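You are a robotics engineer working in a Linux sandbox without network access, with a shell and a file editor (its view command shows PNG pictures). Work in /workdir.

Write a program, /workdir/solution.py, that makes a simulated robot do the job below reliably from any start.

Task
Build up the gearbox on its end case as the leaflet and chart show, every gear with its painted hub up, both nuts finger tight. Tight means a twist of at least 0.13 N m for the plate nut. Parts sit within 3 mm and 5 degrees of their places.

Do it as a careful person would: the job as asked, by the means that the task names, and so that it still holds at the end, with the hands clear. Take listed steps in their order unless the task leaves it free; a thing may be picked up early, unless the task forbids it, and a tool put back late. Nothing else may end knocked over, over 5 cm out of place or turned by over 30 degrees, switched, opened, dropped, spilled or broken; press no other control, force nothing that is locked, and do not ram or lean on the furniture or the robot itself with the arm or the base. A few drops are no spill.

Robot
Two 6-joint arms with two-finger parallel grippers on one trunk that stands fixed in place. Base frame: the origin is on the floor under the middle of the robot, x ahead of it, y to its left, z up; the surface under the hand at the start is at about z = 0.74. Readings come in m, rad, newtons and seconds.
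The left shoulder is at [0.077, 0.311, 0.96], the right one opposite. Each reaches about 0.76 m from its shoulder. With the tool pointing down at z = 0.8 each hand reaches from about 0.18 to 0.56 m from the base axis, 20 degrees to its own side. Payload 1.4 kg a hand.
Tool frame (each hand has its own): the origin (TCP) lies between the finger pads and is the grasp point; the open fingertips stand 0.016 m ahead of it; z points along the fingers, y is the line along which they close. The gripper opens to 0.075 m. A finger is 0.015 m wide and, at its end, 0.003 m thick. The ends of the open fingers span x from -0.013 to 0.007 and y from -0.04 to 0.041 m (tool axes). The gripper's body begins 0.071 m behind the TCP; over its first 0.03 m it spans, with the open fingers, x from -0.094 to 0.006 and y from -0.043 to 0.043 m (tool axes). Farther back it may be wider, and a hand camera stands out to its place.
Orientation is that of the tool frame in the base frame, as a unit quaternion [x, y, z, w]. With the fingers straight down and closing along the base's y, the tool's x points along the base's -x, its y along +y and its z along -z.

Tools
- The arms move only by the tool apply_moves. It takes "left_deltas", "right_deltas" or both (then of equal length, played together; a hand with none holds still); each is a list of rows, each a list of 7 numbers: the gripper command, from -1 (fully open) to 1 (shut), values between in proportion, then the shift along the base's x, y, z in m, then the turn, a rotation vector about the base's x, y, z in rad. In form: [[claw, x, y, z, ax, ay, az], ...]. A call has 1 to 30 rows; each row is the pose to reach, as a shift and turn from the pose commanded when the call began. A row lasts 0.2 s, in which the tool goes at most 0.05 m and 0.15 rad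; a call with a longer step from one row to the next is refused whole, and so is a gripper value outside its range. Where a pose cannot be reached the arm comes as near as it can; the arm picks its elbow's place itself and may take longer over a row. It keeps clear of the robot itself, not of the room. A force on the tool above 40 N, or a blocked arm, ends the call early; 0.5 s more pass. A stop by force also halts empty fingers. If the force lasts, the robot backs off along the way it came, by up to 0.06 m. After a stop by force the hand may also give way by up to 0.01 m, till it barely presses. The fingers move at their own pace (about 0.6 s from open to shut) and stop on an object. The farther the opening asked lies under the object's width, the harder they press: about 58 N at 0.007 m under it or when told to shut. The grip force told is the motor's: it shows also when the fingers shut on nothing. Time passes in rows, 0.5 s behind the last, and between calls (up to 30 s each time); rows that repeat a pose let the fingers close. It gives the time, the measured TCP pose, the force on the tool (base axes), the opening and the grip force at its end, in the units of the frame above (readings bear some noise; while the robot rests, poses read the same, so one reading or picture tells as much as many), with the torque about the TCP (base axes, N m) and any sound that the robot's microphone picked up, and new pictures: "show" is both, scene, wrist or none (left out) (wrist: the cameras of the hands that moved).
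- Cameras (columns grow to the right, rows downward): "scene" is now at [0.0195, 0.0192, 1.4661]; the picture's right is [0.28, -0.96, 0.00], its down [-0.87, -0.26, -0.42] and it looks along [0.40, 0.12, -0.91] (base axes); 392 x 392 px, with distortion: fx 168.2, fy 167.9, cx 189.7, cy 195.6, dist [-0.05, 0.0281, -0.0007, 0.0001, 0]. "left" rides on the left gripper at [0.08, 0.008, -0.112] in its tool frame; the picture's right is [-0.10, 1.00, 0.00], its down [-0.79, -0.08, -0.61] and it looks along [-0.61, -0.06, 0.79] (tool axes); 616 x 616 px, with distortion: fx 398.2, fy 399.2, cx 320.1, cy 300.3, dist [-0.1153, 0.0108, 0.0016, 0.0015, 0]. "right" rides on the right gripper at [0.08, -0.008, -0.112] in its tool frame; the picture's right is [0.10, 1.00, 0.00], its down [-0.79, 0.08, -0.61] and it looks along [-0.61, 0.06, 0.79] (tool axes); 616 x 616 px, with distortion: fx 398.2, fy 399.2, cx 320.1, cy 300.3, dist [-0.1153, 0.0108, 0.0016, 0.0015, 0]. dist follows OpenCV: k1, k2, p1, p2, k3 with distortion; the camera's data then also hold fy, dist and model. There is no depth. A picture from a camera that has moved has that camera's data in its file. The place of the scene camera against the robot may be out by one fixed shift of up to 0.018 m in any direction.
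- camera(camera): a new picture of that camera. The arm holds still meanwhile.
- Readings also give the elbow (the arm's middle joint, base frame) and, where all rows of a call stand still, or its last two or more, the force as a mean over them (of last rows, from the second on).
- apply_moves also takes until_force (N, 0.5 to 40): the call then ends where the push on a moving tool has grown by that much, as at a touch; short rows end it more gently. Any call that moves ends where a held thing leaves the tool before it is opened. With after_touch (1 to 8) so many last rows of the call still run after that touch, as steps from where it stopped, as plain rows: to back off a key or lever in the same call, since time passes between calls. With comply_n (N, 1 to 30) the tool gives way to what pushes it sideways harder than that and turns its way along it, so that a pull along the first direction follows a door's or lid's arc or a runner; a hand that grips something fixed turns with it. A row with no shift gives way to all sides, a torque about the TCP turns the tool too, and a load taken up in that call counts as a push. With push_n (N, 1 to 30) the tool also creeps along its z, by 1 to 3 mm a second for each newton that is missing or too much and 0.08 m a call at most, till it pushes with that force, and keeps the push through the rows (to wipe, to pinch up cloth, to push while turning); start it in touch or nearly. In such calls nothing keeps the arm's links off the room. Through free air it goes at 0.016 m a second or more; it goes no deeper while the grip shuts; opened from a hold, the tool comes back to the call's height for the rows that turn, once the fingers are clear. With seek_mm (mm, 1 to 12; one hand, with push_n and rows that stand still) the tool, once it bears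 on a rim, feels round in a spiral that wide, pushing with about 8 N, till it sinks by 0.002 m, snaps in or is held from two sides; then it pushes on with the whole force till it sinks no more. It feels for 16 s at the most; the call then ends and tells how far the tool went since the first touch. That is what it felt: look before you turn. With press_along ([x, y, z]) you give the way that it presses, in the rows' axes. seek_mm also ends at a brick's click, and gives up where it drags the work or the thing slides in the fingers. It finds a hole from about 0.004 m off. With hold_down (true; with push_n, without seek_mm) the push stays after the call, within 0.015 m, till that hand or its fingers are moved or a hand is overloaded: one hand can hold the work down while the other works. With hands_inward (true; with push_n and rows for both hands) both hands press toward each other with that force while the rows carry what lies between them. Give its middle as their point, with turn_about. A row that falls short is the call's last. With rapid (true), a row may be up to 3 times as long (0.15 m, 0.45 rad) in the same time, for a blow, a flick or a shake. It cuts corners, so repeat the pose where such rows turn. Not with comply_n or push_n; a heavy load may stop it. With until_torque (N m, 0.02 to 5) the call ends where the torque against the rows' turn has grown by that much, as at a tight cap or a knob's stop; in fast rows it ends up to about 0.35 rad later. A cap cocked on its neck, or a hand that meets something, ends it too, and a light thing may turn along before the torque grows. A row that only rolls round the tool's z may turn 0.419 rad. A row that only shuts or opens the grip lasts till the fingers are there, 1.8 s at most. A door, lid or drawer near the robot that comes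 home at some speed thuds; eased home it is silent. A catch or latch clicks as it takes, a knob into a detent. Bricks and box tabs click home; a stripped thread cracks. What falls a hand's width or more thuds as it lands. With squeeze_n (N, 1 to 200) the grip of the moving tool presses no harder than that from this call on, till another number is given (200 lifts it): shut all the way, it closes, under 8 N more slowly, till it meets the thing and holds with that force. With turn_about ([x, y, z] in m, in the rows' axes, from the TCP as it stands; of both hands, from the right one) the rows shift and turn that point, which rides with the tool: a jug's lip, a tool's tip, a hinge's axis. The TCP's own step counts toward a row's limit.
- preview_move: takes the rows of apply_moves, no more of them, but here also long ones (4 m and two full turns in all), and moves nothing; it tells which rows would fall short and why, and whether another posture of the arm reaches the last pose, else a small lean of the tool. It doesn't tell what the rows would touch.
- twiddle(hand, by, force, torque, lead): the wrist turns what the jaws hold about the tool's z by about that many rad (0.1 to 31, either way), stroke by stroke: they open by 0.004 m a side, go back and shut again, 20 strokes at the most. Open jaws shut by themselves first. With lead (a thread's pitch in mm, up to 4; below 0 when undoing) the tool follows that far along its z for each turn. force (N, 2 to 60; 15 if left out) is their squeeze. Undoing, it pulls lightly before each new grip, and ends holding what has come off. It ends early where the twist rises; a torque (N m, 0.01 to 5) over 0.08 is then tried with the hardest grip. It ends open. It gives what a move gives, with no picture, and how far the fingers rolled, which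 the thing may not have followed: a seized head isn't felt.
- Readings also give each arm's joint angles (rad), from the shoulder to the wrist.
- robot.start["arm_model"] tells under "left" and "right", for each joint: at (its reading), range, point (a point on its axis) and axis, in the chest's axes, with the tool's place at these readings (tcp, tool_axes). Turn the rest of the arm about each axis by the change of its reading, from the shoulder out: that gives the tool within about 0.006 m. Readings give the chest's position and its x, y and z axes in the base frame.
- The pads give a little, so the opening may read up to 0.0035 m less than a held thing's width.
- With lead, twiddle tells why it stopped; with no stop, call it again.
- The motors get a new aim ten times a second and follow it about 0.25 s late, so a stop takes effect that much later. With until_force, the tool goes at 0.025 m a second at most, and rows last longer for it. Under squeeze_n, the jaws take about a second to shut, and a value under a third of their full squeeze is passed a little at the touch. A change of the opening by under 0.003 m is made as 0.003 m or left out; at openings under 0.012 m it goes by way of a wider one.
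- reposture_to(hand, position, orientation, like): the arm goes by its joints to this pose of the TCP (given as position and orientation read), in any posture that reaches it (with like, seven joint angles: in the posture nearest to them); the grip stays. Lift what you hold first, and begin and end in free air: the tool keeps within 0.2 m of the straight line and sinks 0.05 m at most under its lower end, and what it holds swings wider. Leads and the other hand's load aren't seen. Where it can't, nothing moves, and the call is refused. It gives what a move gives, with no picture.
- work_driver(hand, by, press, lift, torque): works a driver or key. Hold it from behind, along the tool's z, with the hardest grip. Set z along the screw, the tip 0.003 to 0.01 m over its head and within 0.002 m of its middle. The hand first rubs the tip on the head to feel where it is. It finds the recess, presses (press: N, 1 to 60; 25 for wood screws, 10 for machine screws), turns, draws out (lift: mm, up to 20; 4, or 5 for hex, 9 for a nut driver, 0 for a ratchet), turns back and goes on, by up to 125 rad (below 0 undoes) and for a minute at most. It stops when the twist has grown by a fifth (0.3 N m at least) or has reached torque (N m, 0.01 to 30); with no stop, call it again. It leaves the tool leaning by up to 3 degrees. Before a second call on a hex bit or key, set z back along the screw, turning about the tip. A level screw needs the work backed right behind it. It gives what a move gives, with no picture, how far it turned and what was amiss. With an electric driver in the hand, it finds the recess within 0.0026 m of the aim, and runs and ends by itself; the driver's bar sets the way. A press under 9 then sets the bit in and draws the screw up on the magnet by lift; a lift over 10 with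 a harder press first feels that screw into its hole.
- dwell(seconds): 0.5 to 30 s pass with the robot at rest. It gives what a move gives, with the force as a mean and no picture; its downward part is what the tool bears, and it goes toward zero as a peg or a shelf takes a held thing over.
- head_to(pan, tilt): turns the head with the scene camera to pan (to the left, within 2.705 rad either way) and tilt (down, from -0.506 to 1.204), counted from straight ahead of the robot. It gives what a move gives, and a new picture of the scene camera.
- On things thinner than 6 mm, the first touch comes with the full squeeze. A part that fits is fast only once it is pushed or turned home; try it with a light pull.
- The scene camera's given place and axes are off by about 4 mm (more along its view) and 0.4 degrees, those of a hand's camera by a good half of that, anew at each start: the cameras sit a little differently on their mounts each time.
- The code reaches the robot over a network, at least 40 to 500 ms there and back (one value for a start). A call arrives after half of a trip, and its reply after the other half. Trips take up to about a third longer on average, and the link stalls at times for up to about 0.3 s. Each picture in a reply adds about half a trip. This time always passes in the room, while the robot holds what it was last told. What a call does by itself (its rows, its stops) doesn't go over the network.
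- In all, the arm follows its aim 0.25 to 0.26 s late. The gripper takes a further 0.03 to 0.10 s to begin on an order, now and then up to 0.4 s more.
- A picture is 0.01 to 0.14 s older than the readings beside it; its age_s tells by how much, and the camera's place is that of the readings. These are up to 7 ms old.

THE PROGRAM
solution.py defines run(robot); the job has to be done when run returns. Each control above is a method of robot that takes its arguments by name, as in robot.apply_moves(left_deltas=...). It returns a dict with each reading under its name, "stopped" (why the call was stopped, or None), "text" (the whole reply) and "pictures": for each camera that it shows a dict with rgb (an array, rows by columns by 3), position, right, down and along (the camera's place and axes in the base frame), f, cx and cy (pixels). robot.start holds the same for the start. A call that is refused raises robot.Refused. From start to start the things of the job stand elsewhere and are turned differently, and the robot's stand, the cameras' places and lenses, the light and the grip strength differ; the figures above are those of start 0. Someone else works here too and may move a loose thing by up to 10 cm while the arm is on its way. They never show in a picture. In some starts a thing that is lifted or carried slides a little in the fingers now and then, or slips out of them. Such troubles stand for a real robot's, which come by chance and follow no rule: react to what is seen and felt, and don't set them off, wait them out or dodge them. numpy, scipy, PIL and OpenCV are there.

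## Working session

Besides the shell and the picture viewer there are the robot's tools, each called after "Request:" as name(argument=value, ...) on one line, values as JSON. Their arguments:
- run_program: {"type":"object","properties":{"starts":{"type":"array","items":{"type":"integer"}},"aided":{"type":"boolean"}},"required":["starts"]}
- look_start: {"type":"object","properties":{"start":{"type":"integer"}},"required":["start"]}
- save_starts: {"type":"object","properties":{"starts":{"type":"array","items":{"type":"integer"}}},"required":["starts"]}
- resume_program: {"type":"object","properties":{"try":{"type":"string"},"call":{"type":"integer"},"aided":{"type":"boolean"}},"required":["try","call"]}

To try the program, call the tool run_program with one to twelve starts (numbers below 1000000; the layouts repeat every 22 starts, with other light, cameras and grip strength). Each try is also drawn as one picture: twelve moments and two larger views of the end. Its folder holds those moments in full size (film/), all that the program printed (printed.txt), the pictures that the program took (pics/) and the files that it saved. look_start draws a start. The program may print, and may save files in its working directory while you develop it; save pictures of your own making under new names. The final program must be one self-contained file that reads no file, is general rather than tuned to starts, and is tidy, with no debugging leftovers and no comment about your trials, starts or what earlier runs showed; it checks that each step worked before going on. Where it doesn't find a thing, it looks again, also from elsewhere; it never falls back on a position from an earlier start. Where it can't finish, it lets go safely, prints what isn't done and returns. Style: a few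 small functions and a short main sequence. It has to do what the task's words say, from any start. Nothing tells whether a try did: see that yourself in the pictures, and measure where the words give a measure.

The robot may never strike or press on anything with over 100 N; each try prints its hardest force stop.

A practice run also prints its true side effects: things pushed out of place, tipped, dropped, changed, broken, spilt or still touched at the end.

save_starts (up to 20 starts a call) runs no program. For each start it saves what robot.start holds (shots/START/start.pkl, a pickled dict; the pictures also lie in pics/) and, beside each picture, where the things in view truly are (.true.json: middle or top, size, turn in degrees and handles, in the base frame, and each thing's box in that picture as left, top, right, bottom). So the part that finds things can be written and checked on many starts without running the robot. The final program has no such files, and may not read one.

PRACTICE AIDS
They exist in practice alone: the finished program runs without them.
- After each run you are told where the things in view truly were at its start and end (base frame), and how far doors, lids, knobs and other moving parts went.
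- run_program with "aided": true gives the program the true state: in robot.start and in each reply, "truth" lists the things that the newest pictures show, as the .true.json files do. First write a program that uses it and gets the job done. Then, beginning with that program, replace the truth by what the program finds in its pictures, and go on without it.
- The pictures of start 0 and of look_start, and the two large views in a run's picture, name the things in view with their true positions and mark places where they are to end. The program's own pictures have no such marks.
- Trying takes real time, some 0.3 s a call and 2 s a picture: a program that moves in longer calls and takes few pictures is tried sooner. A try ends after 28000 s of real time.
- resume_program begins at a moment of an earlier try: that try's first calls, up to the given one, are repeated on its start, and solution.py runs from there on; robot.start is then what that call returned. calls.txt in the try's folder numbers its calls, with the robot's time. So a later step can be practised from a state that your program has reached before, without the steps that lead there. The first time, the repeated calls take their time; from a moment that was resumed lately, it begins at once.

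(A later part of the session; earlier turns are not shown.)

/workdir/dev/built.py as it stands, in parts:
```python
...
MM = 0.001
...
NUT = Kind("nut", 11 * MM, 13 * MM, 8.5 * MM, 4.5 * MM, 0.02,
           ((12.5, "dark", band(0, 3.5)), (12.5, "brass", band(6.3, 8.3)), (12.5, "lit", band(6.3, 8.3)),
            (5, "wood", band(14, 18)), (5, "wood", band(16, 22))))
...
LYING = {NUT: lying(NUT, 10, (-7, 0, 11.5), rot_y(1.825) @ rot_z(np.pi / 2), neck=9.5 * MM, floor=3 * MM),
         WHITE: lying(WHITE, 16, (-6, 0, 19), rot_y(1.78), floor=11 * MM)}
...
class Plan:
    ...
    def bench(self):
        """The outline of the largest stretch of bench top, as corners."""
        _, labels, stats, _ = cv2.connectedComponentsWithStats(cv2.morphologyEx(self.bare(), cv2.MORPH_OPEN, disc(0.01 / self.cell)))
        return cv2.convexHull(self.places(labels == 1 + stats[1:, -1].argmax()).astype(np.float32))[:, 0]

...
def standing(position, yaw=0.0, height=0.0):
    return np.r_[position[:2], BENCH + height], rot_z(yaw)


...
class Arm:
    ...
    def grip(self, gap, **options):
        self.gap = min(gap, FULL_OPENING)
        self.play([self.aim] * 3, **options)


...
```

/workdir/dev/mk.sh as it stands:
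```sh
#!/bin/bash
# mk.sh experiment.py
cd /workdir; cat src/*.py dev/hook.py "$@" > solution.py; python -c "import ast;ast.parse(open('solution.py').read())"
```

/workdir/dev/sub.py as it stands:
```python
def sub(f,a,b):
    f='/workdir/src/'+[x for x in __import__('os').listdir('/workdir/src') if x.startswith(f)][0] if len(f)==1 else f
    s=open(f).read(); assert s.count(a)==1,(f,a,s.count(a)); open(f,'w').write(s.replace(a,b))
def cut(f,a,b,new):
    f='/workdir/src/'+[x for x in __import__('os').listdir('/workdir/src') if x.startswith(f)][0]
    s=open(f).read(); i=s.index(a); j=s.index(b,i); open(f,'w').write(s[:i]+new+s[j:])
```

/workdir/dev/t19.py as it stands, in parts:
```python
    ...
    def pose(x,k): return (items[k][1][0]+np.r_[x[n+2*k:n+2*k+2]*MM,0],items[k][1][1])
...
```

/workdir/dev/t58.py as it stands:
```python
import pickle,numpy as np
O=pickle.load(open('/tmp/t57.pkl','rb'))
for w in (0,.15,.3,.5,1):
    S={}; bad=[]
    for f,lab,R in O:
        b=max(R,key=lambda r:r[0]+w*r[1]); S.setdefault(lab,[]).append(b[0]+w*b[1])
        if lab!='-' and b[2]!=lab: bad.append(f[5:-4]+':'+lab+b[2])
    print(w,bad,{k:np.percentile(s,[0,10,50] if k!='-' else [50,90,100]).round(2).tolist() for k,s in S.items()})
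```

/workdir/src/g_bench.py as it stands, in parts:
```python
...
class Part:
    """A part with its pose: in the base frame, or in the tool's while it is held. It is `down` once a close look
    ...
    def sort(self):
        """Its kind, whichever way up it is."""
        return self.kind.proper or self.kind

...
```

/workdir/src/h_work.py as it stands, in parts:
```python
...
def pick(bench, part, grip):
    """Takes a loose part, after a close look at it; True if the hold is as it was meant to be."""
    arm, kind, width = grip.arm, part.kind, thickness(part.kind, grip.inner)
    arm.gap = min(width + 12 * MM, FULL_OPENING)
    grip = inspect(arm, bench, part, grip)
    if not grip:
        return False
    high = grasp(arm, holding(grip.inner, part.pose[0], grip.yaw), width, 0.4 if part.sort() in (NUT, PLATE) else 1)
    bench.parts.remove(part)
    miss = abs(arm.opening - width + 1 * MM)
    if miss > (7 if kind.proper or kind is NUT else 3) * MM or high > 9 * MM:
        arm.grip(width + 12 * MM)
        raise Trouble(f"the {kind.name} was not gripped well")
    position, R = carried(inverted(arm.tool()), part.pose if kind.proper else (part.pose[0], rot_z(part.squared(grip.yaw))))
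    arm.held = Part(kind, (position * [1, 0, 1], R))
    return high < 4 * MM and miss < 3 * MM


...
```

```bash
cd /workdir && cat src/d_find.py
```

```text
# ---------------------------------------------------------------- finding things

def band(inner, outer):
    return lambda x, y: (inner ** 2 <= x * x + y * y) & (x * x + y * y <= outer ** 2)


def frame(inner, outer):
    return lambda x, y: ~((abs(x) < inner[0]) & (abs(y) < inner[1])) & (abs(x) < outer[0]) & (abs(y) < outer[1])


def twin(shape, apart):
    return lambda x, y: shape(x, abs(y) - apart)


@dataclass(frozen=True, eq=False)
class Kind:
    """A kind of part: it is held by its neck, above its floor. Its looks are (height, colour class, area) in mm.
    A part that has fallen over is a kind of its own, in whose frame the `proper` kind has the pose `lie`."""
    name: str
    radius: float
    height: float
    neck: float
    floor: float
    mass: float
    looks: tuple
    proper: object = None
    lie: tuple = (np.zeros(3), np.eye(3))


def gear(paint, teeth):
    neck, floor, face = (15, 10, (10, "grey", band(17, teeth - 2))) if teeth > 20 else (teeth, 0, (5, "grey", band(14, 18)))
    return Kind(paint + " gear", (teeth + 1) * MM, 20 * MM, neck * MM, floor * MM, teeth ** 2 * 2.9e-4,
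                ((20, paint, band(12.4, 14.8)), (20, "dark", band(0, 8)), (5, "wood", band(teeth + 7, teeth + 13)), face))


WHITE, YELLOW, GREEN, BLUE, ORANGE, RED = (gear(paint, teeth) for paint, teeth in (
    ("white", 18), ("yellow", 23), ("green", 27), ("blue", 31), ("orange", 35), ("red", 40)))
PAINTED = YELLOW, GREEN, BLUE, ORANGE, RED
SLEEVE = Kind("sleeve", 14 * MM, 10 * MM, 14 * MM, 0, 0.02,
              ((10, "dark", band(10.8, 13.2)), (5, "wood", band(19, 25))))
HUB = Kind("brass hub", 28 * MM, 10 * MM, 28 * MM, 0, 0.15,
           ((10, "grey", band(12.5, 18.5)), (10, "brass", band(21.5, 26.5)), (5, "wood", band(34, 40))))
BEARING = Kind("bearing", 21 * MM, 12 * MM, 21 * MM, 0, 0.08,
               ((12.5, "pink", band(14.5, 18)), (12.5, "grey", band(10.8, 12)), (5, "wood", band(27, 33))))
NUT = Kind("nut", 11 * MM, 13 * MM, 8.5 * MM, 4.5 * MM, 0.02,
           ((12.5, "dark", band(0, 3.5)), (12.5, "brass", band(6.3, 8.3)), (12.5, "lit", band(6.3, 8.3)),
            (5, "wood", band(14, 18)), (5, "wood", band(16, 22))))
PLATE = Kind("plate", 112 * MM, 10 * MM, 7.5 * MM, 3.5 * MM, 0.25,
             ((10, "grey", frame((22, 54), (27, 106))), (5, "wood", twin(band(0, 14), 29)),
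              (5, "wood", frame((34, 114), (42, 122)))))
CASE = Kind("case", 150 * MM, 163 * MM, 0, 0, 0,
            ((5, "dark", frame((62, 118), (76, 126))), (5, "wood", frame((84, 134), (94, 144))),
             (20, "grey", frame((0, 0), (35, 90)))))


def upset(kind, **changes):
    return replace(kind, name="upset " + kind.name, proper=kind, **{"lie": (UP * kind.height, rot_y(np.pi)), **changes})


def upset_gear(kind):
    """A gear on its hub is taken by its teeth."""
    rim = kind.radius / MM
    return upset(kind, neck=(rim - 1) * MM, floor=8 * MM,
                 looks=((20, "steel", band(11.5, 16)), (20, "steel", band(11.5, rim - 3)), (20, "dark", band(0, 8)),
                        (15, "ground", band(rim + 5, rim + 11))))


def lump(size):
    """The looks of a small thing that may lie on any face."""
    return ((size, "odd", band(0, 0.7 * size)), (size, "lit", band(0.4 * size, 0.8 * size)),
            (5, "ground", band(1.6 * size, 2 * size)), (5, "ground", band(1.8 * size, 2.4 * size)))


def lying(kind, size, foot, R, **changes):
    return replace(kind, name="lying " + kind.name, height=2 * kind.radius, looks=lump(size), proper=kind,
                   lie=(np.array(foot) * MM, R), **changes)


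# The stubby parts may also come to rest on their sides; they are righted by a quarter turn at a time.
LYING = {NUT: lying(NUT, 10, (-7, 0, 11.5), rot_y(1.825) @ rot_z(np.pi / 2), neck=9.5 * MM, floor=3 * MM),
         WHITE: lying(WHITE, 16, (-6, 0, 19), rot_y(1.78), floor=11 * MM)}
UPSET = {NUT: upset(NUT, neck=11 * MM), **{kind: upset_gear(kind) for kind in (WHITE, *PAINTED) if 2 * kind.radius < FULL_OPENING}}


def tumbles(kind, step):
    """The ways in which a stubby part may have fallen, as kinds and headings that many degrees apart."""
    return [(UPSET[kind], 0), *product([LYING[kind]], np.radians(np.arange(0, 360, step)))]


def ramp(values, low, high):
    return np.clip((values - low) / (high - low), 0, 1)


def colour_class(colours, name):
    """From 0 to 1: how well each colour fits the class of that name."""
    wood = woodiness(colours)
    hue, saturation, value = cv2.split(cv2.cvtColor(colours, cv2.COLOR_RGB2HSV))

    def tinted(middle, width, least):
        near = ramp(abs((hue - middle + 180) % 360 - 180), width * 1.4, width * 0.8)
        return near * ramp(saturation, least - 0.1, least + 0.05) * ramp(value, 0.15, 0.3)

    if name in PAINTS:
        return tinted(*PAINTS[name])
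    pale = ramp(saturation, 0.36, 0.22)
    if name == "brass":
        golden = tinted(50, 16, 0.15) * ramp(value, 0.3, 0.45) * (1 - 0.8 * wood)
        return np.maximum(golden, pale * ramp(value, 0.8, 1.0))
    dark = ramp(value, 0.55, 0.35)
    return {"wood": wood, "odd": 1 - wood, "ground": np.maximum(wood, 0.8 * dark), "dark": dark, "lit": 1 - dark,
            "white": pale * ramp(value, 0.45, 0.65), "steel": pale * ramp(value, 0.25, 0.4),
            "grey": np.maximum(pale, ramp(value, 0.4, 0.25))}[name]


PAINTS = {"red": (0, 12, 0.45), "pink": (0, 22, 0.25), "orange": (24, 10, 0.35), "yellow": (54, 10, 0.35),
          "green": (135, 35, 0.3), "blue": (220, 30, 0.3)}


class Plan:
    """The colour classes on the bench as seen from above, fused over views."""

    def __init__(self, views, low, high, cell):
        self.views, self.low, self.cell, self.open = views, np.array(low), cell, 1.0
        self.shape, self.layers = tuple(((high - self.low) / cell).astype(int)), {}

    def sights(self, height):
        """Each view with the part of the grid that it covers, the pixels there and how well they are seen."""
        for view in self.views:
            first, last = (np.clip(((c - self.low) / self.cell).astype(int), 0, self.shape) for c in view.footprint())
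            if (last > first + 1).all():
                corner, eye = self.low + first * self.cell, view.pose[0] - UP * BENCH
                pixels = view.from_above(corner, last - first, self.cell, height * MM)
                x, y = (np.float32(corner[k] - eye[k] + self.cell * np.arange(last[k] - first[k])) for k in (0, 1))
                near = 1 / (x[:, None] ** 2 + y ** 2 + np.float32(eye[2] ** 2))
                weight = view.sample(view.clear, pixels) * near * near * near * np.float32(0.1 * eye[2] ** 4)
                yield view, np.s_[first[0]:last[0], first[1]:last[1]], pixels, weight

    def layer(self, height, name):
        """A colour class at that height, and how well each cell is seen."""
        if (height, name) not in self.layers:
            total, seen = np.zeros((2, *self.shape), np.float32)
            for view, part, pixels, weight in self.sights(height):
                total[part] += view.sample(colour_class(view.colours()[:PALM_ROW], name), pixels) * weight
                seen[part] += weight
            self.layers[height, name] = np.uint8([255 * total / (seen + 1e-9), 255 * np.minimum(seen / 0.02, 1)])
        return self.layers[height, name] / np.float32(255)

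    def scores(self, kind, yaw=0.0):
        """From 0 to 1 for each cell: how much it looks like the middle of such a thing."""
        reach = int((kind.radius + 16 * MM) / self.cell)
        steps = np.arange(-reach, reach + 1) * self.cell / MM
        x, y = (spread(steps, steps) @ rot_z(yaw)[:2, :2]).T
        score = 1.0
        for height, name, area in kind.looks:
            kernel = area(x, y).reshape(len(steps), -1).astype(np.float32)
            share, seen = self.layer(height, name)
            fits, seen = (cv2.filter2D(image, -1, kernel / kernel.sum()) for image in (share * seen, seen))
            score = score * np.clip(fits / np.maximum(seen, 0.4 if name == "wood" else 0.7), 0, 1)
        return score

    def cells(self, points):
        """Column and row of these places."""
        return np.rint((np.asarray(points)[..., :2] - self.low) / self.cell).astype(np.int32)[..., ::-1]

    def places(self, mask):
        return self.low + np.argwhere(mask) * self.cell

    def bare(self):
        """Where the bench top is seen to be bare."""
        wood, seen = self.layer(5, "wood")
        return (wood * seen > 0.8).astype(np.uint8)

    def bench(self):
        """The outline of the largest stretch of bench top, as corners."""
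        _, labels, stats, _ = cv2.connectedComponentsWithStats(cv2.morphologyEx(self.bare(), cv2.MORPH_OPEN, disc(0.01 / self.cell)))
        return cv2.convexHull(self.places(labels == 1 + stats[1:, -1].argmax()).astype(np.float32))[:, 0]

    def within(self, outline, taken=(), doubtful=()):
        """Keeps later finds inside an outline and off the discs (x, y, radius) that are taken; doubtful places count less."""
        self.open = cv2.erode(cv2.fillConvexPoly(np.zeros(self.shape, np.float32), self.cells(outline), 1), disc(8 * MM / self.cell))
        for x, y, radius in taken:
            cv2.circle(self.open, self.cells((x, y)).tolist(), int(radius / self.cell), 0, -1)
        for place in doubtful:
            self.open *= cv2.circle(np.ones_like(self.open), self.cells(place).tolist(), int(12 * MM / self.cell), 0.65, -1)
        return self

    def find(self, kind, count=1, yaws=(0.0,)):
        """The best places for such things, as (score, position, yaw)."""
        all_scores = np.array([self.scores(kind, yaw) for yaw in yaws])
        scores, found = all_scores.max(0) * self.open, []
        for _ in range(count):
            at, score = peak(scores)
            row, column = np.rint(at).astype(int)
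            found.append((score, self.low + at * self.cell, yaws[all_scores[:, row, column].argmax()]))
            cv2.circle(scores, (int(column), int(row)), int(1.5 * kind.radius / self.cell), 0, -1)
        return found


# ---------------------------------------------------------------- measuring by edges

def arc(x, y, z, radius, middle=0.0, half=np.pi, count=28):
    """Points on a level circle, each with the edge's direction there."""
    a = middle + half * (2 * (np.arange(count) + 0.5) / count - 1)
    return np.c_[x + radius * np.cos(a), y + radius * np.sin(a), z + 0 * a, -np.sin(a), np.cos(a), 0 * a]


def segment(a, b, count):
    a, b = np.array(a), np.array(b)
    return np.c_[a + (b - a) * ((np.arange(count) + 0.5) / count)[:, None], np.tile(unit(b - a), (count, 1))]


def bearing_of(vector):
    return np.arctan2(vector[1], vector[0])


def flanks(x, y, low, high, radius, eye, count):
    """The two upright edges of a cylinder, as seen from `eye`."""
    way = eye[:2] - (x, y)
    angles = bearing_of(way) + np.arccos(min(1, radius / length(way))) * np.array([-1, 1])
    feet = np.c_[x + radius * np.cos(angles), y + radius * np.sin(angles)]
    return np.vstack([segment([*foot, low], [*foot, high], count) for foot in feet])


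def rectangle(half_x, half_y, z, count):
    corners = np.array([[-1, -1, 1], [1, -1, 1], [1, 1, 1], [-1, 1, 1]]) * [half_x, half_y, z]
    return np.vstack([segment(a, b, count) for a, b in zip(corners, np.roll(corners, -1, 0))])


def block_outline(half_x, half_y, height, eye):
    """The outline of a flat block: its foot on the sides that face the eye, its top on the others."""
    edges = rectangle(half_x, half_y, height, 20)
    edges[np.cross(eye - edges[:, :3], edges[:, 3:])[:, 2] > 0, 2] = 0
    return edges


def trace(view, image, points, directions, reach):
    """The strongest edge near each point: its pixel, its normal, and whether there is one."""
    pixels = view.project(points)
    along = unit(view.project(points + directions * 1e-4) - pixels)
    normals, steps = along[:, ::-1] * [-1, 1], np.arange(-reach - 1, reach + 1.1, 0.5)
    profile = sum(view.sample(image, (pixels + k * along)[:, None] + normals[:, None] * steps[:, None]) for k in (-1, 0, 1))
    slope, steps = length(profile[:, 2:] - profile[:, :-2]) / 3, steps[1:-1]
    crests = np.where(slope[:, 1:-1] >= np.maximum(slope[:, :-2], slope[:, 2:]), slope[:, 1:-1], 0)
    best = (crests * np.exp(-0.8 * (steps[1:-1] / reach) ** 2)).argmax(1) + 1
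    before, top, after = (slope[np.arange(len(best)), best + k] for k in (-1, 0, 1))
    offset = steps[best] + np.clip((before - after) / (2 * (before - 2 * top + after) - 1e-9), -1, 1) / 2
    return pixels + normals * offset[:, None], normals, view.sees(points) & (crests.max(1) > 0.025)


def fit_edges(views, outline, pose, doubt, reaches, paint=False):
    """Shifts and turns a thing, within `doubt`, till its outline lies on edges; gives its pose and the share that does."""
    x, doubt = np.zeros(6), np.array(doubt) + 1e-6
    for reach in reaches:
        now, found = shifted(pose, x), []
        for view in views:
            edges = outline(placed(inverted(now), view.pose[0]))
            pixels, normals, good = trace(view, view.contrasts(paint), placed(now, edges[:, :3]), edges[:, 3:] @ now[1].T, reach)
            found.append((view, edges[good, :3], pixels[good], normals[good]))

        def misses(by):
            moved = shifted(pose, by)
            return np.concatenate([((v.project(placed(moved, p)) - at) * n).sum(1) for v, p, at, n in found])

        for _ in range(4):
            miss, slopes = jacobian(misses, x)
            weight = 1 / (1 + (miss / (reach / 4)) ** 2)
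            x -= np.linalg.solve((slopes.T * weight) @ slopes + np.diag(doubt ** -2.0),
                                 slopes.T @ (weight * miss) + x / doubt ** 2)
    now = shifted(pose, x)
    shown = sum(v.sees(placed(now, outline(placed(inverted(now), v.pose[0]))[:, :3])).sum() for v in views)
    return now, (abs(misses(x)) < 0.8).sum() / max(shown, 12)


def standing(position, yaw=0.0, height=0.0):
    return np.r_[position[:2], BENCH + height], rot_z(yaw)


Post = namedtuple("Post", "x y radius foot top")


def post(*sizes):
    return Post(*np.array(sizes) * MM)


SHORT, LEFT, RIGHT = post(-35.5, 49.5, 9.9, 30, 54), post(0, 29, 9.9, 30, 157), post(0, -29, 9.9, 30, 157)
PILLARS = [post(0, y, 11, 20, 143) for y in (92, -92)]
STUDS = [post(0, y, 4.9, 153, 163) for y in (92, -92)]
MIDDLE = post(0, 0, 0, 143, 163)


def case_outline(eye, covered=0.0, capped=False):
    """The case's edges; the long shafts are hidden up to the height `covered`, the pillars' tops if it is capped."""
    edges, cap = [block_outline(78 * MM, 128 * MM, 8 * MM, eye)], np.eye(6)[2] * MIDDLE.foot
    for x, y, radius, foot, top in (LEFT, RIGHT):
        edges += [arc(x, y, top, 7.85 * MM), flanks(x, y, np.clip(covered, 70 * MM, top - 4 * MM), top - 3 * MM, radius, eye, 12)]
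    edges += [arc(x, y, top, 4 * MM, count=14) for x, y, _, _, top in STUDS]
    if capped:
        edges += [part_outline(PLATE, eye - cap[:3]) + cap]
    else:
        edges += [arc(x, y, top, 10 * MM, bearing_of(eye[:2] - (x, y)), 2.2) for x, y, _, _, top in PILLARS]
    return np.vstack(edges + ([] if covered > SHORT.top else [arc(SHORT.x, SHORT.y, SHORT.top, 7.85 * MM)]))


def hexagon():
    """The corners of the nut's top, and the edges between them."""
    corners = arc(0, 0, NUT.height, NUT.neck / np.cos(np.pi / 6), np.pi / 6, count=6)[:, :3]
    return corners, [segment(a, b, 5) for a, b in zip(corners, np.roll(corners, -1, 0))]


def unhidden(edges, eye, solid):
    """The edges that a part does not itself hide from the eye; `solid` tells which points (in mm) lie in it."""
    sight = edges[:, None, :3] / MM + unit(eye - edges[:, :3])[:, None] * np.arange(1, 30)[:, None]
    return edges[~solid(sight, length(sight[..., :2]), sight[..., 2]).any(1)]


def fallen_nut_outline(eye):
    """The nut's edges for an eye on any side; its flange has a rounded rim."""
    (corners, sides), rim = hexagon(), arc(0, 0, 1.2 * MM, 10.3 * MM, count=40)
    out = unit(np.cross(rim[:, 3:], eye - rim[:, :3]))
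    rim[:, :3] += 1.25 * MM * out * np.sign((out * rim[:, :3])[:, :2].sum(1, keepdims=True))
    bores = [arc(0, 0, z * MM, radius * MM, count=18) for z, radius in ((13, 5), (0, 5.9))]
    edges = np.vstack(sides + [segment(c * [1, 1, 0.25], c, 5) for c in corners] + bores + [rim])
    flats = arc(0, 0, 0, 1, count=6)[:3, :3].T
    return unhidden(edges, eye, lambda p, r, z: (r < 10.5) & (z > 0.3) & (z < np.where(abs(p @ flats).max(2) < 8.2, 12.7, 2.2)))


def fallen_gear_outline(eye):
    """The white gear's edges, but for its teeth, for an eye on any side."""
    rims = [arc(0, 0, z * MM, radius * MM) for z, radius in ((20, 15.1), (19.7, 10.4), (0.3, 10.4))]
    edges = np.vstack(rims + [flanks(0, 0, 11 * MM, 19.5 * MM, 15.2 * MM, eye, 5)])
    return unhidden(edges, eye, lambda p, r, z: (abs(z - 10) < 9.7) & (r > 10.8) & (r < np.where(z < 10, 17.5, 14.9)))


def part_outline(kind, eye):
    """A part's edges in its own frame: the origin under its middle, z up."""
    near = bearing_of(eye)

    def ring(z, radius, side=0, half=np.pi, y=0):
        return arc(0, y * MM, z * MM, radius * MM, near + side * np.pi, half, int(9 * half))

    if kind.proper in LYING:
        edges = (fallen_nut_outline if kind.proper is NUT else fallen_gear_outline)(placed(inverted(kind.lie), eye))
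        return np.c_[placed(kind.lie, edges[:, :3]), edges[:, 3:] @ kind.lie[1].T]
    if kind.proper:
        return np.vstack([ring(20, 10.7, 0, 1.5), ring(19.4, 10.3, 1, 1.5)])
    if kind is PLATE:
        holes = [ring(10, radius, y=y) for y, radius in ((29, 21.35), (-29, 21.35), (92, 5.15), (-92, 5.15))]
        return np.vstack([block_outline(28 * MM, 108 * MM, kind.height, eye)] + holes)
    if kind is NUT:
        corners, sides = hexagon()
        sides += [segment(c * [1, 1, 0.3], c * [1, 1, 0.85], 5) for c in corners if np.cos(bearing_of(c) - near) > -0.45]
        return np.vstack(sides + [ring(13, 5), ring(0, 11, 0, 1)] + [ring(1.3, 11.55, side, 0.9) for side in (0.45, -0.45)])
    steep = eye[2] - kind.height > 0.1 * length(eye)
    if kind is SLEEVE:
        wall, edges = (1, 9, 13.9), [ring(10, 13.1, 1, 1.2), ring(0.1, 13.8, 0, 1.3), ring(10, 11.2, 0, 0.7)]
        edges += [ring(0.8, 10.2, 1, 0.7)] if eye[2] > 0.55 * length(eye) else []
    elif kind is HUB:
        wall, edges = (0, 10, 28), [ring(10, 28, 1, 1.5), ring(0, 27.8, 0, 1), ring(10, 11.2), ring(10, 20), ring(10, 27.9, 0, 1.5)]
    elif kind is BEARING:
        wall, edges = (1, 11, 21), [ring(12, 20, 1, 1.1), ring(0.65, 21, 0, 1.2), ring(12, 13.25), ring(12, 17.9), ring(11, 10.2, 1, 1.2)]
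    else:
        bore = [ring(20, 10.5, 0, 1.2), ring(19.2, 10.25, 1, 1.5)] if kind is WHITE else [ring(20, 12.1)]
        wall, edges = (12.5, 19.5, 15.2), [ring(20, 15.1, 1, 1.4), ring(11.4, 15.2, 0, 1.3)] + bore
    return np.vstack(edges[:None if steep else 2] + [flanks(0, 0, *np.array(wall) * MM, eye, 6)])


def likeliest(view, outline, pose, moves, paint):
    """The one of these shifts and turns of a thing that puts its outline on the most edges."""
    edges = outline(placed(inverted(pose), view.pose[0]))
    points, ways = edges[:, :3] @ pose[1].T, edges[:, 3:] @ pose[1].T
    along = unit(view.project(pose[0] + points + ways * 1e-4) - view.project(pose[0] + points))
    moved = points @ Rotation.from_rotvec(moves[:, 3:]).as_matrix().transpose(0, 2, 1) + (pose[0] + moves[:, :3])[:, None]
    pixels = view.project(moved.reshape(-1, 3)).reshape(len(moves), -1, 2)
    image = cv2.GaussianBlur(view.contrasts(paint), (0, 0), 0.8) / 8
    across, down = (view.sample(cv2.Sobel(image, -1, *way) * view.clear[..., None], pixels) for way in ((1, 0), (0, 1)))
    slope = length(down * along[:, :1] - across * along[:, 1:])
    return shifted(pose, moves[np.tanh(slope / 0.025).mean(1).argmax()])


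def measure(view, outline, pose, moves, doubt, paint=False):
    """Where a thing lies in a close picture, at or near this pose, and the share of its outline that was found."""
    stayed = fit_edges([view], outline, pose, doubt, (4, 3, 2), paint)
    moved = fit_edges([view], outline, likeliest(view, outline, pose, moves, paint), np.array(doubt) * 2, (3, 2, 2), paint)
    return moved if moved[1] > max(stayed[1] + 0.1, 0.48) else stayed


def sketch(view, gear):
    """The white gear at a pose, roughly painted as the view would show it: how grey, how white and how blue."""
    teeth, hub = (0, 10, 17, (1, 0.2, 0.4)), (10, 20, 15.2, (1, 1, 0.9))
    far, near, face = (teeth, hub, 20) if placed(inverted(gear), view.pose[0])[2] > 10 * MM else (hub, teeth, 0)
    image = np.tile(np.float32([0, 0, 0.5]), (*view.clear.shape, 1))
    mirror = [(0, 0, 16, (1, 0.5, 0.55))] if gear[1][2, 2] < -0.9 else []
    for low, high, radius, shade in (far, near, *mirror, (face, face, 10.5, (1, 0, 0.3))):
        rims = view.project(placed(gear, np.vstack([arc(0, 0, z * MM, radius * MM)[:, :3] for z in (low, high)])))
        cv2.fillConvexPoly(image, cv2.convexHull(np.rint(rims).astype(np.int32)), shade)
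    return image


def white_gear_lies(view, position):
    """For each way in which the white gear may lie near a place: how well that fits a close picture, its kind and pose."""
    colours = np.where(view.clear[..., None], view.colours(), BENCH_TINT)
    grey = cv2.morphologyEx(colour_class(colours, "grey"), cv2.MORPH_CLOSE, disc(6))
    picture = np.float32(np.dstack([grey, colour_class(colours, "white"), colours[..., 2]]))
    for kind, yaw in [(WHITE, 0), *tumbles(WHITE, 10)]:
        middle = position + UP * kind.height / 2
        pixel, half = view.project(middle[None])[0], int(25 * MM * view.focal[0] / length(middle - view.pose[0]))
        images = (picture, 4 * half), (sketch(view, carried((position, rot_z(yaw)), kind.lie)), 2 * half)
        at, score = peak(cv2.matchTemplate(*(cv2.getRectSubPix(image, (size, size), pixel.tolist()) for image, size in images),
                                           cv2.TM_CCOEFF_NORMED))
        way = view.pose[1] @ view.rays(pixel + at[::-1] - half)[0]
        yield score, kind, (position - middle + view.pose[0] + way * (middle - view.pose[0])[2] / way[2], rot_z(yaw))
```

```bash
cd /workdir && cat src/e_arm.py src/f_plan.py
```

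```text
# ---------------------------------------------------------------- moving an arm

STIFFNESS = np.array([80, 80, 80, 10, 10, 10.0])
LIFT = np.eye(6)[1]
SETTLING = np.array([0, 2, 4, 0, 1, 0]) * 1e-3
RUN_UP = np.array([12, 20, -20, 20, -20, 20]) * 1e-3


class Arm:
    """One arm: it keeps track of its commanded angles and moves to true poses."""

    def __init__(self, robot, hand):
        self.robot, self.hand, self.side = robot, hand, 1 if hand == "left" else -1
        start, picture = robot.start, robot.start["pictures"][hand]
        tool = np.array(start[hand + "_position"]), Rotation.from_quat(start[hand + "_orientation"]).as_matrix()
        axes = Rotation.from_matrix(np.array([picture[k] for k in ("right", "down", "along")]).T).as_matrix()
        self.model = Model(self.side, carried(inverted(tool), (np.array(picture["position"]), axes)))
        self.gap, self.held, self.view, self.trim = FULL_OPENING, None, None, np.zeros(6)
        self.read(start)
        self.aim, self.adrift = self.q, True

    def read(self, reply):
        self.q, self.opening = np.delete(reply[self.hand + "_joint angles"], 2), reply[self.hand + "_gripper_width"]
        self.reply = reply

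    def load(self):
        return self.held.kind.mass if self.held else 0.0

    def state(self):
        return self.q, np.clip((self.q - self.aim) / 0.008, -1, 1), self.load()

    def tool(self):
        return self.model.tool(*self.state())

    def droop(self, q, load):
        """How far the joints come to rest from their command."""
        return SETTLING + (self.model.torques(q, load) - self.model.torques(q, 0)) / STIFFNESS

    def friction(self, q):
        """How far each joint's command must lead for it to move."""
        weight = abs(self.model.torques(q, self.load()))
        return np.array([6.5, 12 + 1.2 * weight[1], 12 + 1.1 * weight[2], 16.5, 10, 10]) * 1e-3

    def aim_for(self, pose, push=0.0):
        """The command that brings the tool to a true pose, or as near as the joints allow, to push down there."""
        load = self.load() - push / 9.8
        q = self.model.readings_for(pose, load)
        return np.clip(q - self.droop(q, load), Q_MIN + 0.025, Q_MAX - 0.025)

    def play(self, aims, look=False, **options):
        """Commands these angles, a row each or more where a step is long; False if the robot stopped or fell short."""
        aims = self.through(aims)
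        for first in range(0, len(aims), 30):
            batch, origin = aims[first:first + 30], forward(self.side, self.aim)
            rows = [[1 - 2 * self.gap / FULL_OPENING, *difference(forward(self.side, q), origin)] for q in batch]
            show = "wrist" if look and first + 30 >= len(aims) else "none"
            try:
                reply = self.robot.apply_moves(**{self.hand + "_deltas": np.array(rows).tolist()}, show=show, **options)
            except self.robot.Refused as why:
                self.adrift = True
                raise Trouble(f"a move was refused: {why}")
            self.read(reply)
            done = not reply["stopped"] and "out of reach" not in reply["text"]
            self.aim = batch[-1] if done else self.q
            self.adrift |= not done
            if not done:
                break
        if look:
            shown = reply if show == "wrist" else self.robot.camera(camera=self.hand)
            self.view = View(shown["pictures"][self.hand], self.model, *self.state(), self.opening)
        return done

    def reposture(self, q):
        """Goes to these angles by a move that sets the command outright, if the robot finds a way."""
        position, R = forward(self.side, q)
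        with suppress(self.robot.Refused):
            self.read(self.robot.reposture_to(hand=self.hand, position=position.tolist(), like=np.insert(q, 2, 0).tolist(),
                                              orientation=Rotation.from_matrix(R).as_quat().tolist()))
            self.aim, self.adrift = q, False

    def between(self, a, b):
        """Even steps by the joints, each short enough for a row."""
        for count in range(1, 99):
            aims = np.linspace(a, b, count + 1)
            poses = [forward(self.side, q) for q in aims]
            steps = np.array([difference(*pair) for pair in zip(poses[1:], poses)])
            if length(steps[:, :3]).max() < 0.047 and length(steps[:, 3:]).max() < 0.145:
                return list(aims[1:])

    def through(self, aims):
        """Rows from the present command through these."""
        return [q for a, b in zip([self.aim] + aims, aims) for q in self.between(a, b)]

    def line(self, start, pose, stride):
        """Poses on the straight way from one to another."""
        way = difference(pose, start)
        count = int(max(length(way[:3]) / stride, length(way[3:]) / (4 * stride))) + 1
        return [shifted(start, way * k / count) for k in range(count + 1)]

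    def follow(self, poses, push=0.0, **options):
        """Goes along true poses; each joint's command leads by its friction."""
        aims = np.array([self.aim_for(pose, push) for pose in poses])
        steps = np.diff(aims, axis=0)
        ways = np.clip(8 * steps / (abs(steps).max() + 1e-6), -1, 1)
        aims = [q + self.friction(q) * way for q, way in zip(aims[1:], ways)]
        return self.play(aims + aims[-1:], **options)

    def glide(self, pose, stride=15 * MM, **options):
        return self.follow(self.line(self.tool(), pose, stride), **options)

    def sweep(self):
        """The tool's shift per radian of the shoulder's lifting joint."""
        tool, points, axes = linkage(self.side, self.q)
        return np.cross(axes[1], tool[0] - points[1])

    def settle(self, pose, above=0.0, **options):
        """Comes to rest over a pose. Each joint runs up from the same side as always, and learns what it falls short."""
        lift = LIFT * above / self.sweep()[2]
        aim = self.aim_for(pose) + lift
        lead = self.friction(aim) * np.sign(RUN_UP) + self.trim
        back = aim - RUN_UP - lead
        run = [aim + lead - RUN_UP * share for share in (1, 0.75, 0.5, 0.25, 0, 0)]
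        self.play([(self.aim + back) / 2, back, back] + run, **options)
        short = self.model.readings_for(pose) + lift - self.model.readings_for(self.tool())
        self.trim = np.clip(self.trim + 0.3 * np.clip(short, -0.012, 0.012), -0.012, 0.012)

    def poise(self, pose, above, within):
        """Comes to rest so that the shoulder alone can lower the tool onto a pose; False if it keeps missing."""
        for _ in range(5):
            self.settle(pose, above)
            off = self.tool()[0] - pose[0]
            miss = off - self.sweep() * off[2] / self.sweep()[2]
            note('   poise', np.r_[miss[:2], off[2]] * 1e3, self.trim * 1e3)
            if length(miss) < within:
                break
        return length(miss) < 3 * MM

    def lower(self, height, push, **options):
        """Lowers the tool by the shoulder alone, while friction holds the other joints, and pushes there."""
        lever = -self.sweep()[2]
        lead = (self.tool()[0][2] - height) / lever + push * lever / STIFFNESS[1]
        return self.play([self.aim + LIFT * lead * share for share in (0.2, 0.4, 0.6, 0.8, 1, 1)], **options)

    def land(self, pose, push):
        """Brings the open jaws down round a part: by the shoulder alone, unless that would sweep a finger across it."""
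        self.glide(raised(pose, 17 * MM), 10 * MM)
        if abs(self.sweep() @ pose[1][:, 1]) < 0.3 * abs(self.sweep()[2]):
            self.poise(pose, 12 * MM, 2 * MM)
            self.lower(pose[0][2], push)
        else:
            self.glide(pose, 3 * MM, push=push)

    def grip(self, gap, **options):
        self.gap = min(gap, FULL_OPENING)
        self.play([self.aim] * 3, **options)


# ---------------------------------------------------------------- keeping clear, and choosing grips

def finger_points():
    """Points over one finger's inner and outer face."""
    points = []
    for z, back in zip(np.linspace(16, -50, 10), (-4, -12, -21, -30, -39, -52, -72, -94, -94, -94)):
        for x in np.linspace(back, 6, int((6 - back) / 10) + 2):
            points += [(x, 0, z), (x, 3 + (16 - z) * 0.3 * np.interp(x, (back, 0), (0.3 if z > -35 else 1, 1)), z)]
    return np.array(points) * MM


FINGER_SKIN = finger_points()
# Balls that fill the gripper's body, its camera and the wrist: x, y, z, radius.
BODY = np.r_[np.c_[spread(np.linspace(-88, 0, 9), np.linspace(-39, 39, 7), [-68, -86]), np.full(126, 7)],
             [(-44, 0, z, 36) for z in (-115, -140, -166)],
             [(x, y, z, 14) for x, z in ((25, -120), (50, -120), (84, -116), (84, -124)) for y in (-10, 10)]] * MM
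# Where each hand rests: x, y, z of the tool, heading and lean in degrees.
RESTS = {1: (0.25, 0.52, 1.0, 5, 3), -1: (0.25, -0.34, 1.0, 0, 3)}
LEANS = np.radians([-20, -10, 0, 10, 20, 25, 30, 35, 40, 44, 48, 51, 54, 57])
CROSSWISE = {PLATE: 56 * MM, LYING[WHITE]: WHITE.height}


def balls(side, pose, q, gap):
    """The hand and forearm as balls (x, y, z, radius) in the base frame."""
    skin = np.vstack(fingers(FINGER_SKIN, gap))
    elbow, wrist, palm = linkage(side, q)[1][2:5]
    limb = np.r_[np.linspace(elbow, wrist, 6), [(wrist + palm) / 2]]
    return np.c_[np.r_[placed(pose, np.r_[skin, BODY[:, :3]]), limb], np.r_[np.zeros(len(skin)), BODY[:, 3], [0.042] * 7]]


def clearance(side, balls, obstacles):
    """The least room between an arm's balls and upright cylinders (x, y, radius, top), the other arm at rest, or the bench."""
    other = np.linspace(SHOULDER[:2] * [1, -side], RESTS[-side][:2], 5)
    obstacles = np.r_[obstacles, [(x, y, 0.11, 0.6) for x, y in other]]
    near = obstacles[cdist(obstacles[:, :2], balls[::9, :2]).min(1) < 0.16]
    beside, above = cdist(balls[:, :2], near[:, :2]) - near[:, 2], balls[:, 2:3] - BENCH - near[:, 3]
    room = np.hypot(np.maximum(beside, 0), np.maximum(above, 0)) + np.minimum(np.maximum(beside, above), 0)
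    room = np.minimum(room.min(1, initial=1.0), np.where(balls[:, 3] > 0, balls[:, 2] - BENCH, 1.0))
    return (room - balls[:, 3]).min()


def in_hand(kind, lean):
    """A part's pose in the tool's frame when it is held with this lean, the fingertips on its floor."""
    R = facing(0, lean)
    corner = np.array([3.5 * (lean - 0.9), 0, max(0, -9.5 * lean)]) * MM + UP * kind.floor
    return inverted((corner - R @ [5.5 * MM, 0, 16 * MM], R))


def makeshift(kind, lean):
    """A hold that only serves to take a part from an awkward place: crosswise, or short of a far part's middle."""
    change = (np.zeros(3), rot_z(np.pi / 2)) if kind in CROSSWISE else (np.array([3 * MM * (lean > 0.6), 0, 0]), np.eye(3))
    return carried(in_hand(kind, lean), change)


def rolled(part):
    """For a held part that had fallen over: how nearly upright a roll of the hand can bring it (1 is fully),
    and the bench under it then, as a pose in the tool's frame."""
    proper = Part(part.kind.proper, carried(part.pose, part.kind.lie))
    axis, (leans, ahead) = proper.pose[1][:, 2], ((-0.55, 0.95), 0) if proper.kind in LYING else ((-1.03,), 32 * MM)
    R = max((facing(0, lean).T for lean in leans), key=lambda R: axis @ R[:, 2])
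    hull = placed(proper.pose, proper.hull()) @ R
    floor = min(hull[:, 2].min(), (FINGER_SKIN @ R)[:, 2].min() - 2 * MM)
    return axis @ R[:, 2], (R @ [hull[:, 0].mean() + ahead, 0, floor], R)


def thickness(kind, inner):
    """How thick a part is between the jaws."""
    return CROSSWISE[kind] if kind in CROSSWISE and abs(inner[1][1, 0]) > 0.7 else 2 * kind.neck


def lean_of(inner):
    return np.arctan2(-inner[1][0, 2], -inner[1][2, 2])


def holding(inner, place, yaw):
    """The tool's pose at which a held part stands upright at a place."""
    return carried((place, rot_z(yaw)), inverted(inner))


@dataclass
class Site:
    """Where a part is taken or left, at one of the `yaws` if any are given. The jaws open by `spare`; the hand comes
    down by `rise`, may stop short by one of the `falls`, turns by `swing` either way, and needs `room` all round."""
    place: np.ndarray
    obstacles: np.ndarray
    spare: float
    yaws: tuple = ()
    rise: float = 40 * MM
    falls: tuple = (0.0,)
    swing: float = 0.0
    room: float = 3 * MM


Grip = namedtuple("Grip", "cost arm inner yaw fall")


def cheapest(grips):
    return min(grips, key=lambda grip: grip.cost)


def strain(arm, pose):
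    """How awkward a pose is for the arm."""
    q = arm.model.readings_for(pose)
    if slack(q) < 0.05:
        return np.inf
    return 0.05 / slack(q) + 3 * max(0, 1.1 - q[2]) ** 2 + (q[4] - np.pi / 2) ** 2 + 0.1 * q[5] ** 2


def best_grip(arm, kind, inner, site):
    """The best heading for an arm that holds a part so at a site; its cost is infinite if there is none."""
    tries, best, gap = [], Grip(np.inf, arm, inner, 0, 0), thickness(kind, inner) + site.spare
    for yaw in site.yaws or bearing_of(site.place - arm.model.shoulder) + np.radians(np.arange(-105, 106, 7.5)):
        poses = [holding(inner, site.place, yaw + by) for by in {-site.swing, 0, site.swing}]
        cost = max(strain(arm, raised(pose, by)) for pose in poses for by in (0, site.rise))
        tries.append((cost + 2.5 * (lean_of(inner) - 0.4) ** 2, yaw, poses))
    for (cost, yaw, poses), fall in product(sorted(tries, key=lambda t: t[0]), site.falls):
        if cost + 20 * fall < best.cost:
            room = min(clearance(arm.side, balls(arm.side, low, arm.model.readings_for(low), gap), site.obstacles)
                       for low in (raised(pose, fall) for pose in poses))
            if room > site.room:
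                best = cheapest([best, Grip(cost + 20 * fall + max(0, 1 - room / 0.01) ** 2 * 2, arm, inner, yaw, fall)])
    return best


def grips(arms, kind, site, hold=in_hand, leans=LEANS):
    """The possible ways to hold a part at a site, the best first."""
    ways = [best_grip(arm, kind, hold(kind, lean), site) for arm in arms for lean in leans]
    return sorted((grip for grip in ways if grip.cost < np.inf), key=lambda grip: grip.cost)


def route(arm, pose, obstacles):
    """Commands for a way to a pose that rises over everything in between, and the least room along it."""
    start, best = arm.tool(), (-1.0, None)
    for height, draw in spread([0.965, 1.0, 1.04], [0, 0.08, 0.16]):
        tops = []
        for position, R in (start, pose):
            out = (position - arm.model.shoulder) * [1, 1, 0]
            back = min(draw, max(length(out) - 0.35, 0)) * out / length(out)
            tops.append((np.r_[(position - back)[:2], max(height, position[2])], R))
        up, down = ([arm.aim_for(p) for p in arm.line(*leg, 0.035)] for leg in ((start, tops[0]), (tops[1], pose)))
        aims, room = arm.through(up[1:] + down[:1] + down), 20 * MM
        for q in aims[len(arm.through(up[1:2])) - 1:]:
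            tool = arm.model.tool(q + arm.droop(q, arm.load()))
            ends = min(length(tool[0] - end[0]) for end in (start, pose))
            body = np.vstack([balls(arm.side, tool, q, arm.opening)] + ([arm.held.balls(tool)] if arm.held else []))
            room = min(room, clearance(arm.side, body, obstacles) + max(0, 20 * MM - ends / 4))
        best = max(best, (room, aims), key=lambda b: b[0])
        if room > 19 * MM:
            break
    return best
```

```bash
cd /workdir && cp -r src src_052 && cd dev && python - <<'E'
from sub import *
sub('h','''    if miss > (7 if kind.proper or kind is NUT else 3) * MM or high > 9 * MM:
        arm.grip(width + 12 * MM)
''','''    if miss > (7 if kind.proper or kind is NUT else 3) * MM or high > 9 * MM:
        if part.sort() in LYING and arm.opening > 5 * MM:
            bench.parts.append(Part(part.sort(), standing(part.pose[0])))
        arm.grip(width + 12 * MM)
''')
E
cd /workdir; (time timeout 500 python dev/t58.py) 2>&1 | tail -15; dev/mk.sh dev/e12.py && echo ok
```

```text
0 ['051_start1/k051_see:ul', '051_start1/k063_see:ul', '051_start1/k249_see:uw'] {'l': [0.39, 0.69, 0.78], 'u': [0.41, 0.45, 0.77], '-': [0.48, 0.58, 0.66], 'w': [0.56, 0.69, 0.88]}
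0.15 ['036_start29/k087_see:wu'] {'l': [0.46, 0.77, 0.89], 'u': [0.48, 0.54, 0.86], '-': [0.53, 0.63, 0.71], 'w': [0.7, 0.81, 1.02]}
0.3 ['036_start29/k087_see:wu'] {'l': [0.52, 0.83, 1.01], 'u': [0.59, 0.63, 0.94], '-': [0.6, 0.72, 0.8], 'w': [0.84, 0.95, 1.15]}
0.5 ['036_start29/k087_see:wu'] {'l': [0.64, 0.93, 1.16], 'u': [0.73, 0.76, 1.07], '-': [0.69, 0.86, 0.96], 'w': [1.02, 1.13, 1.34]}
1 ['036_start29/k087_see:wu'] {'l': [0.93, 1.15, 1.57], 'u': [1.02, 1.08, 1.42], '-': [0.94, 1.26, 1.56], 'w': [1.35, 1.57, 1.79]}

real	0m0.097s
user	0m0.152s
sys	0m0.012s
ok
```

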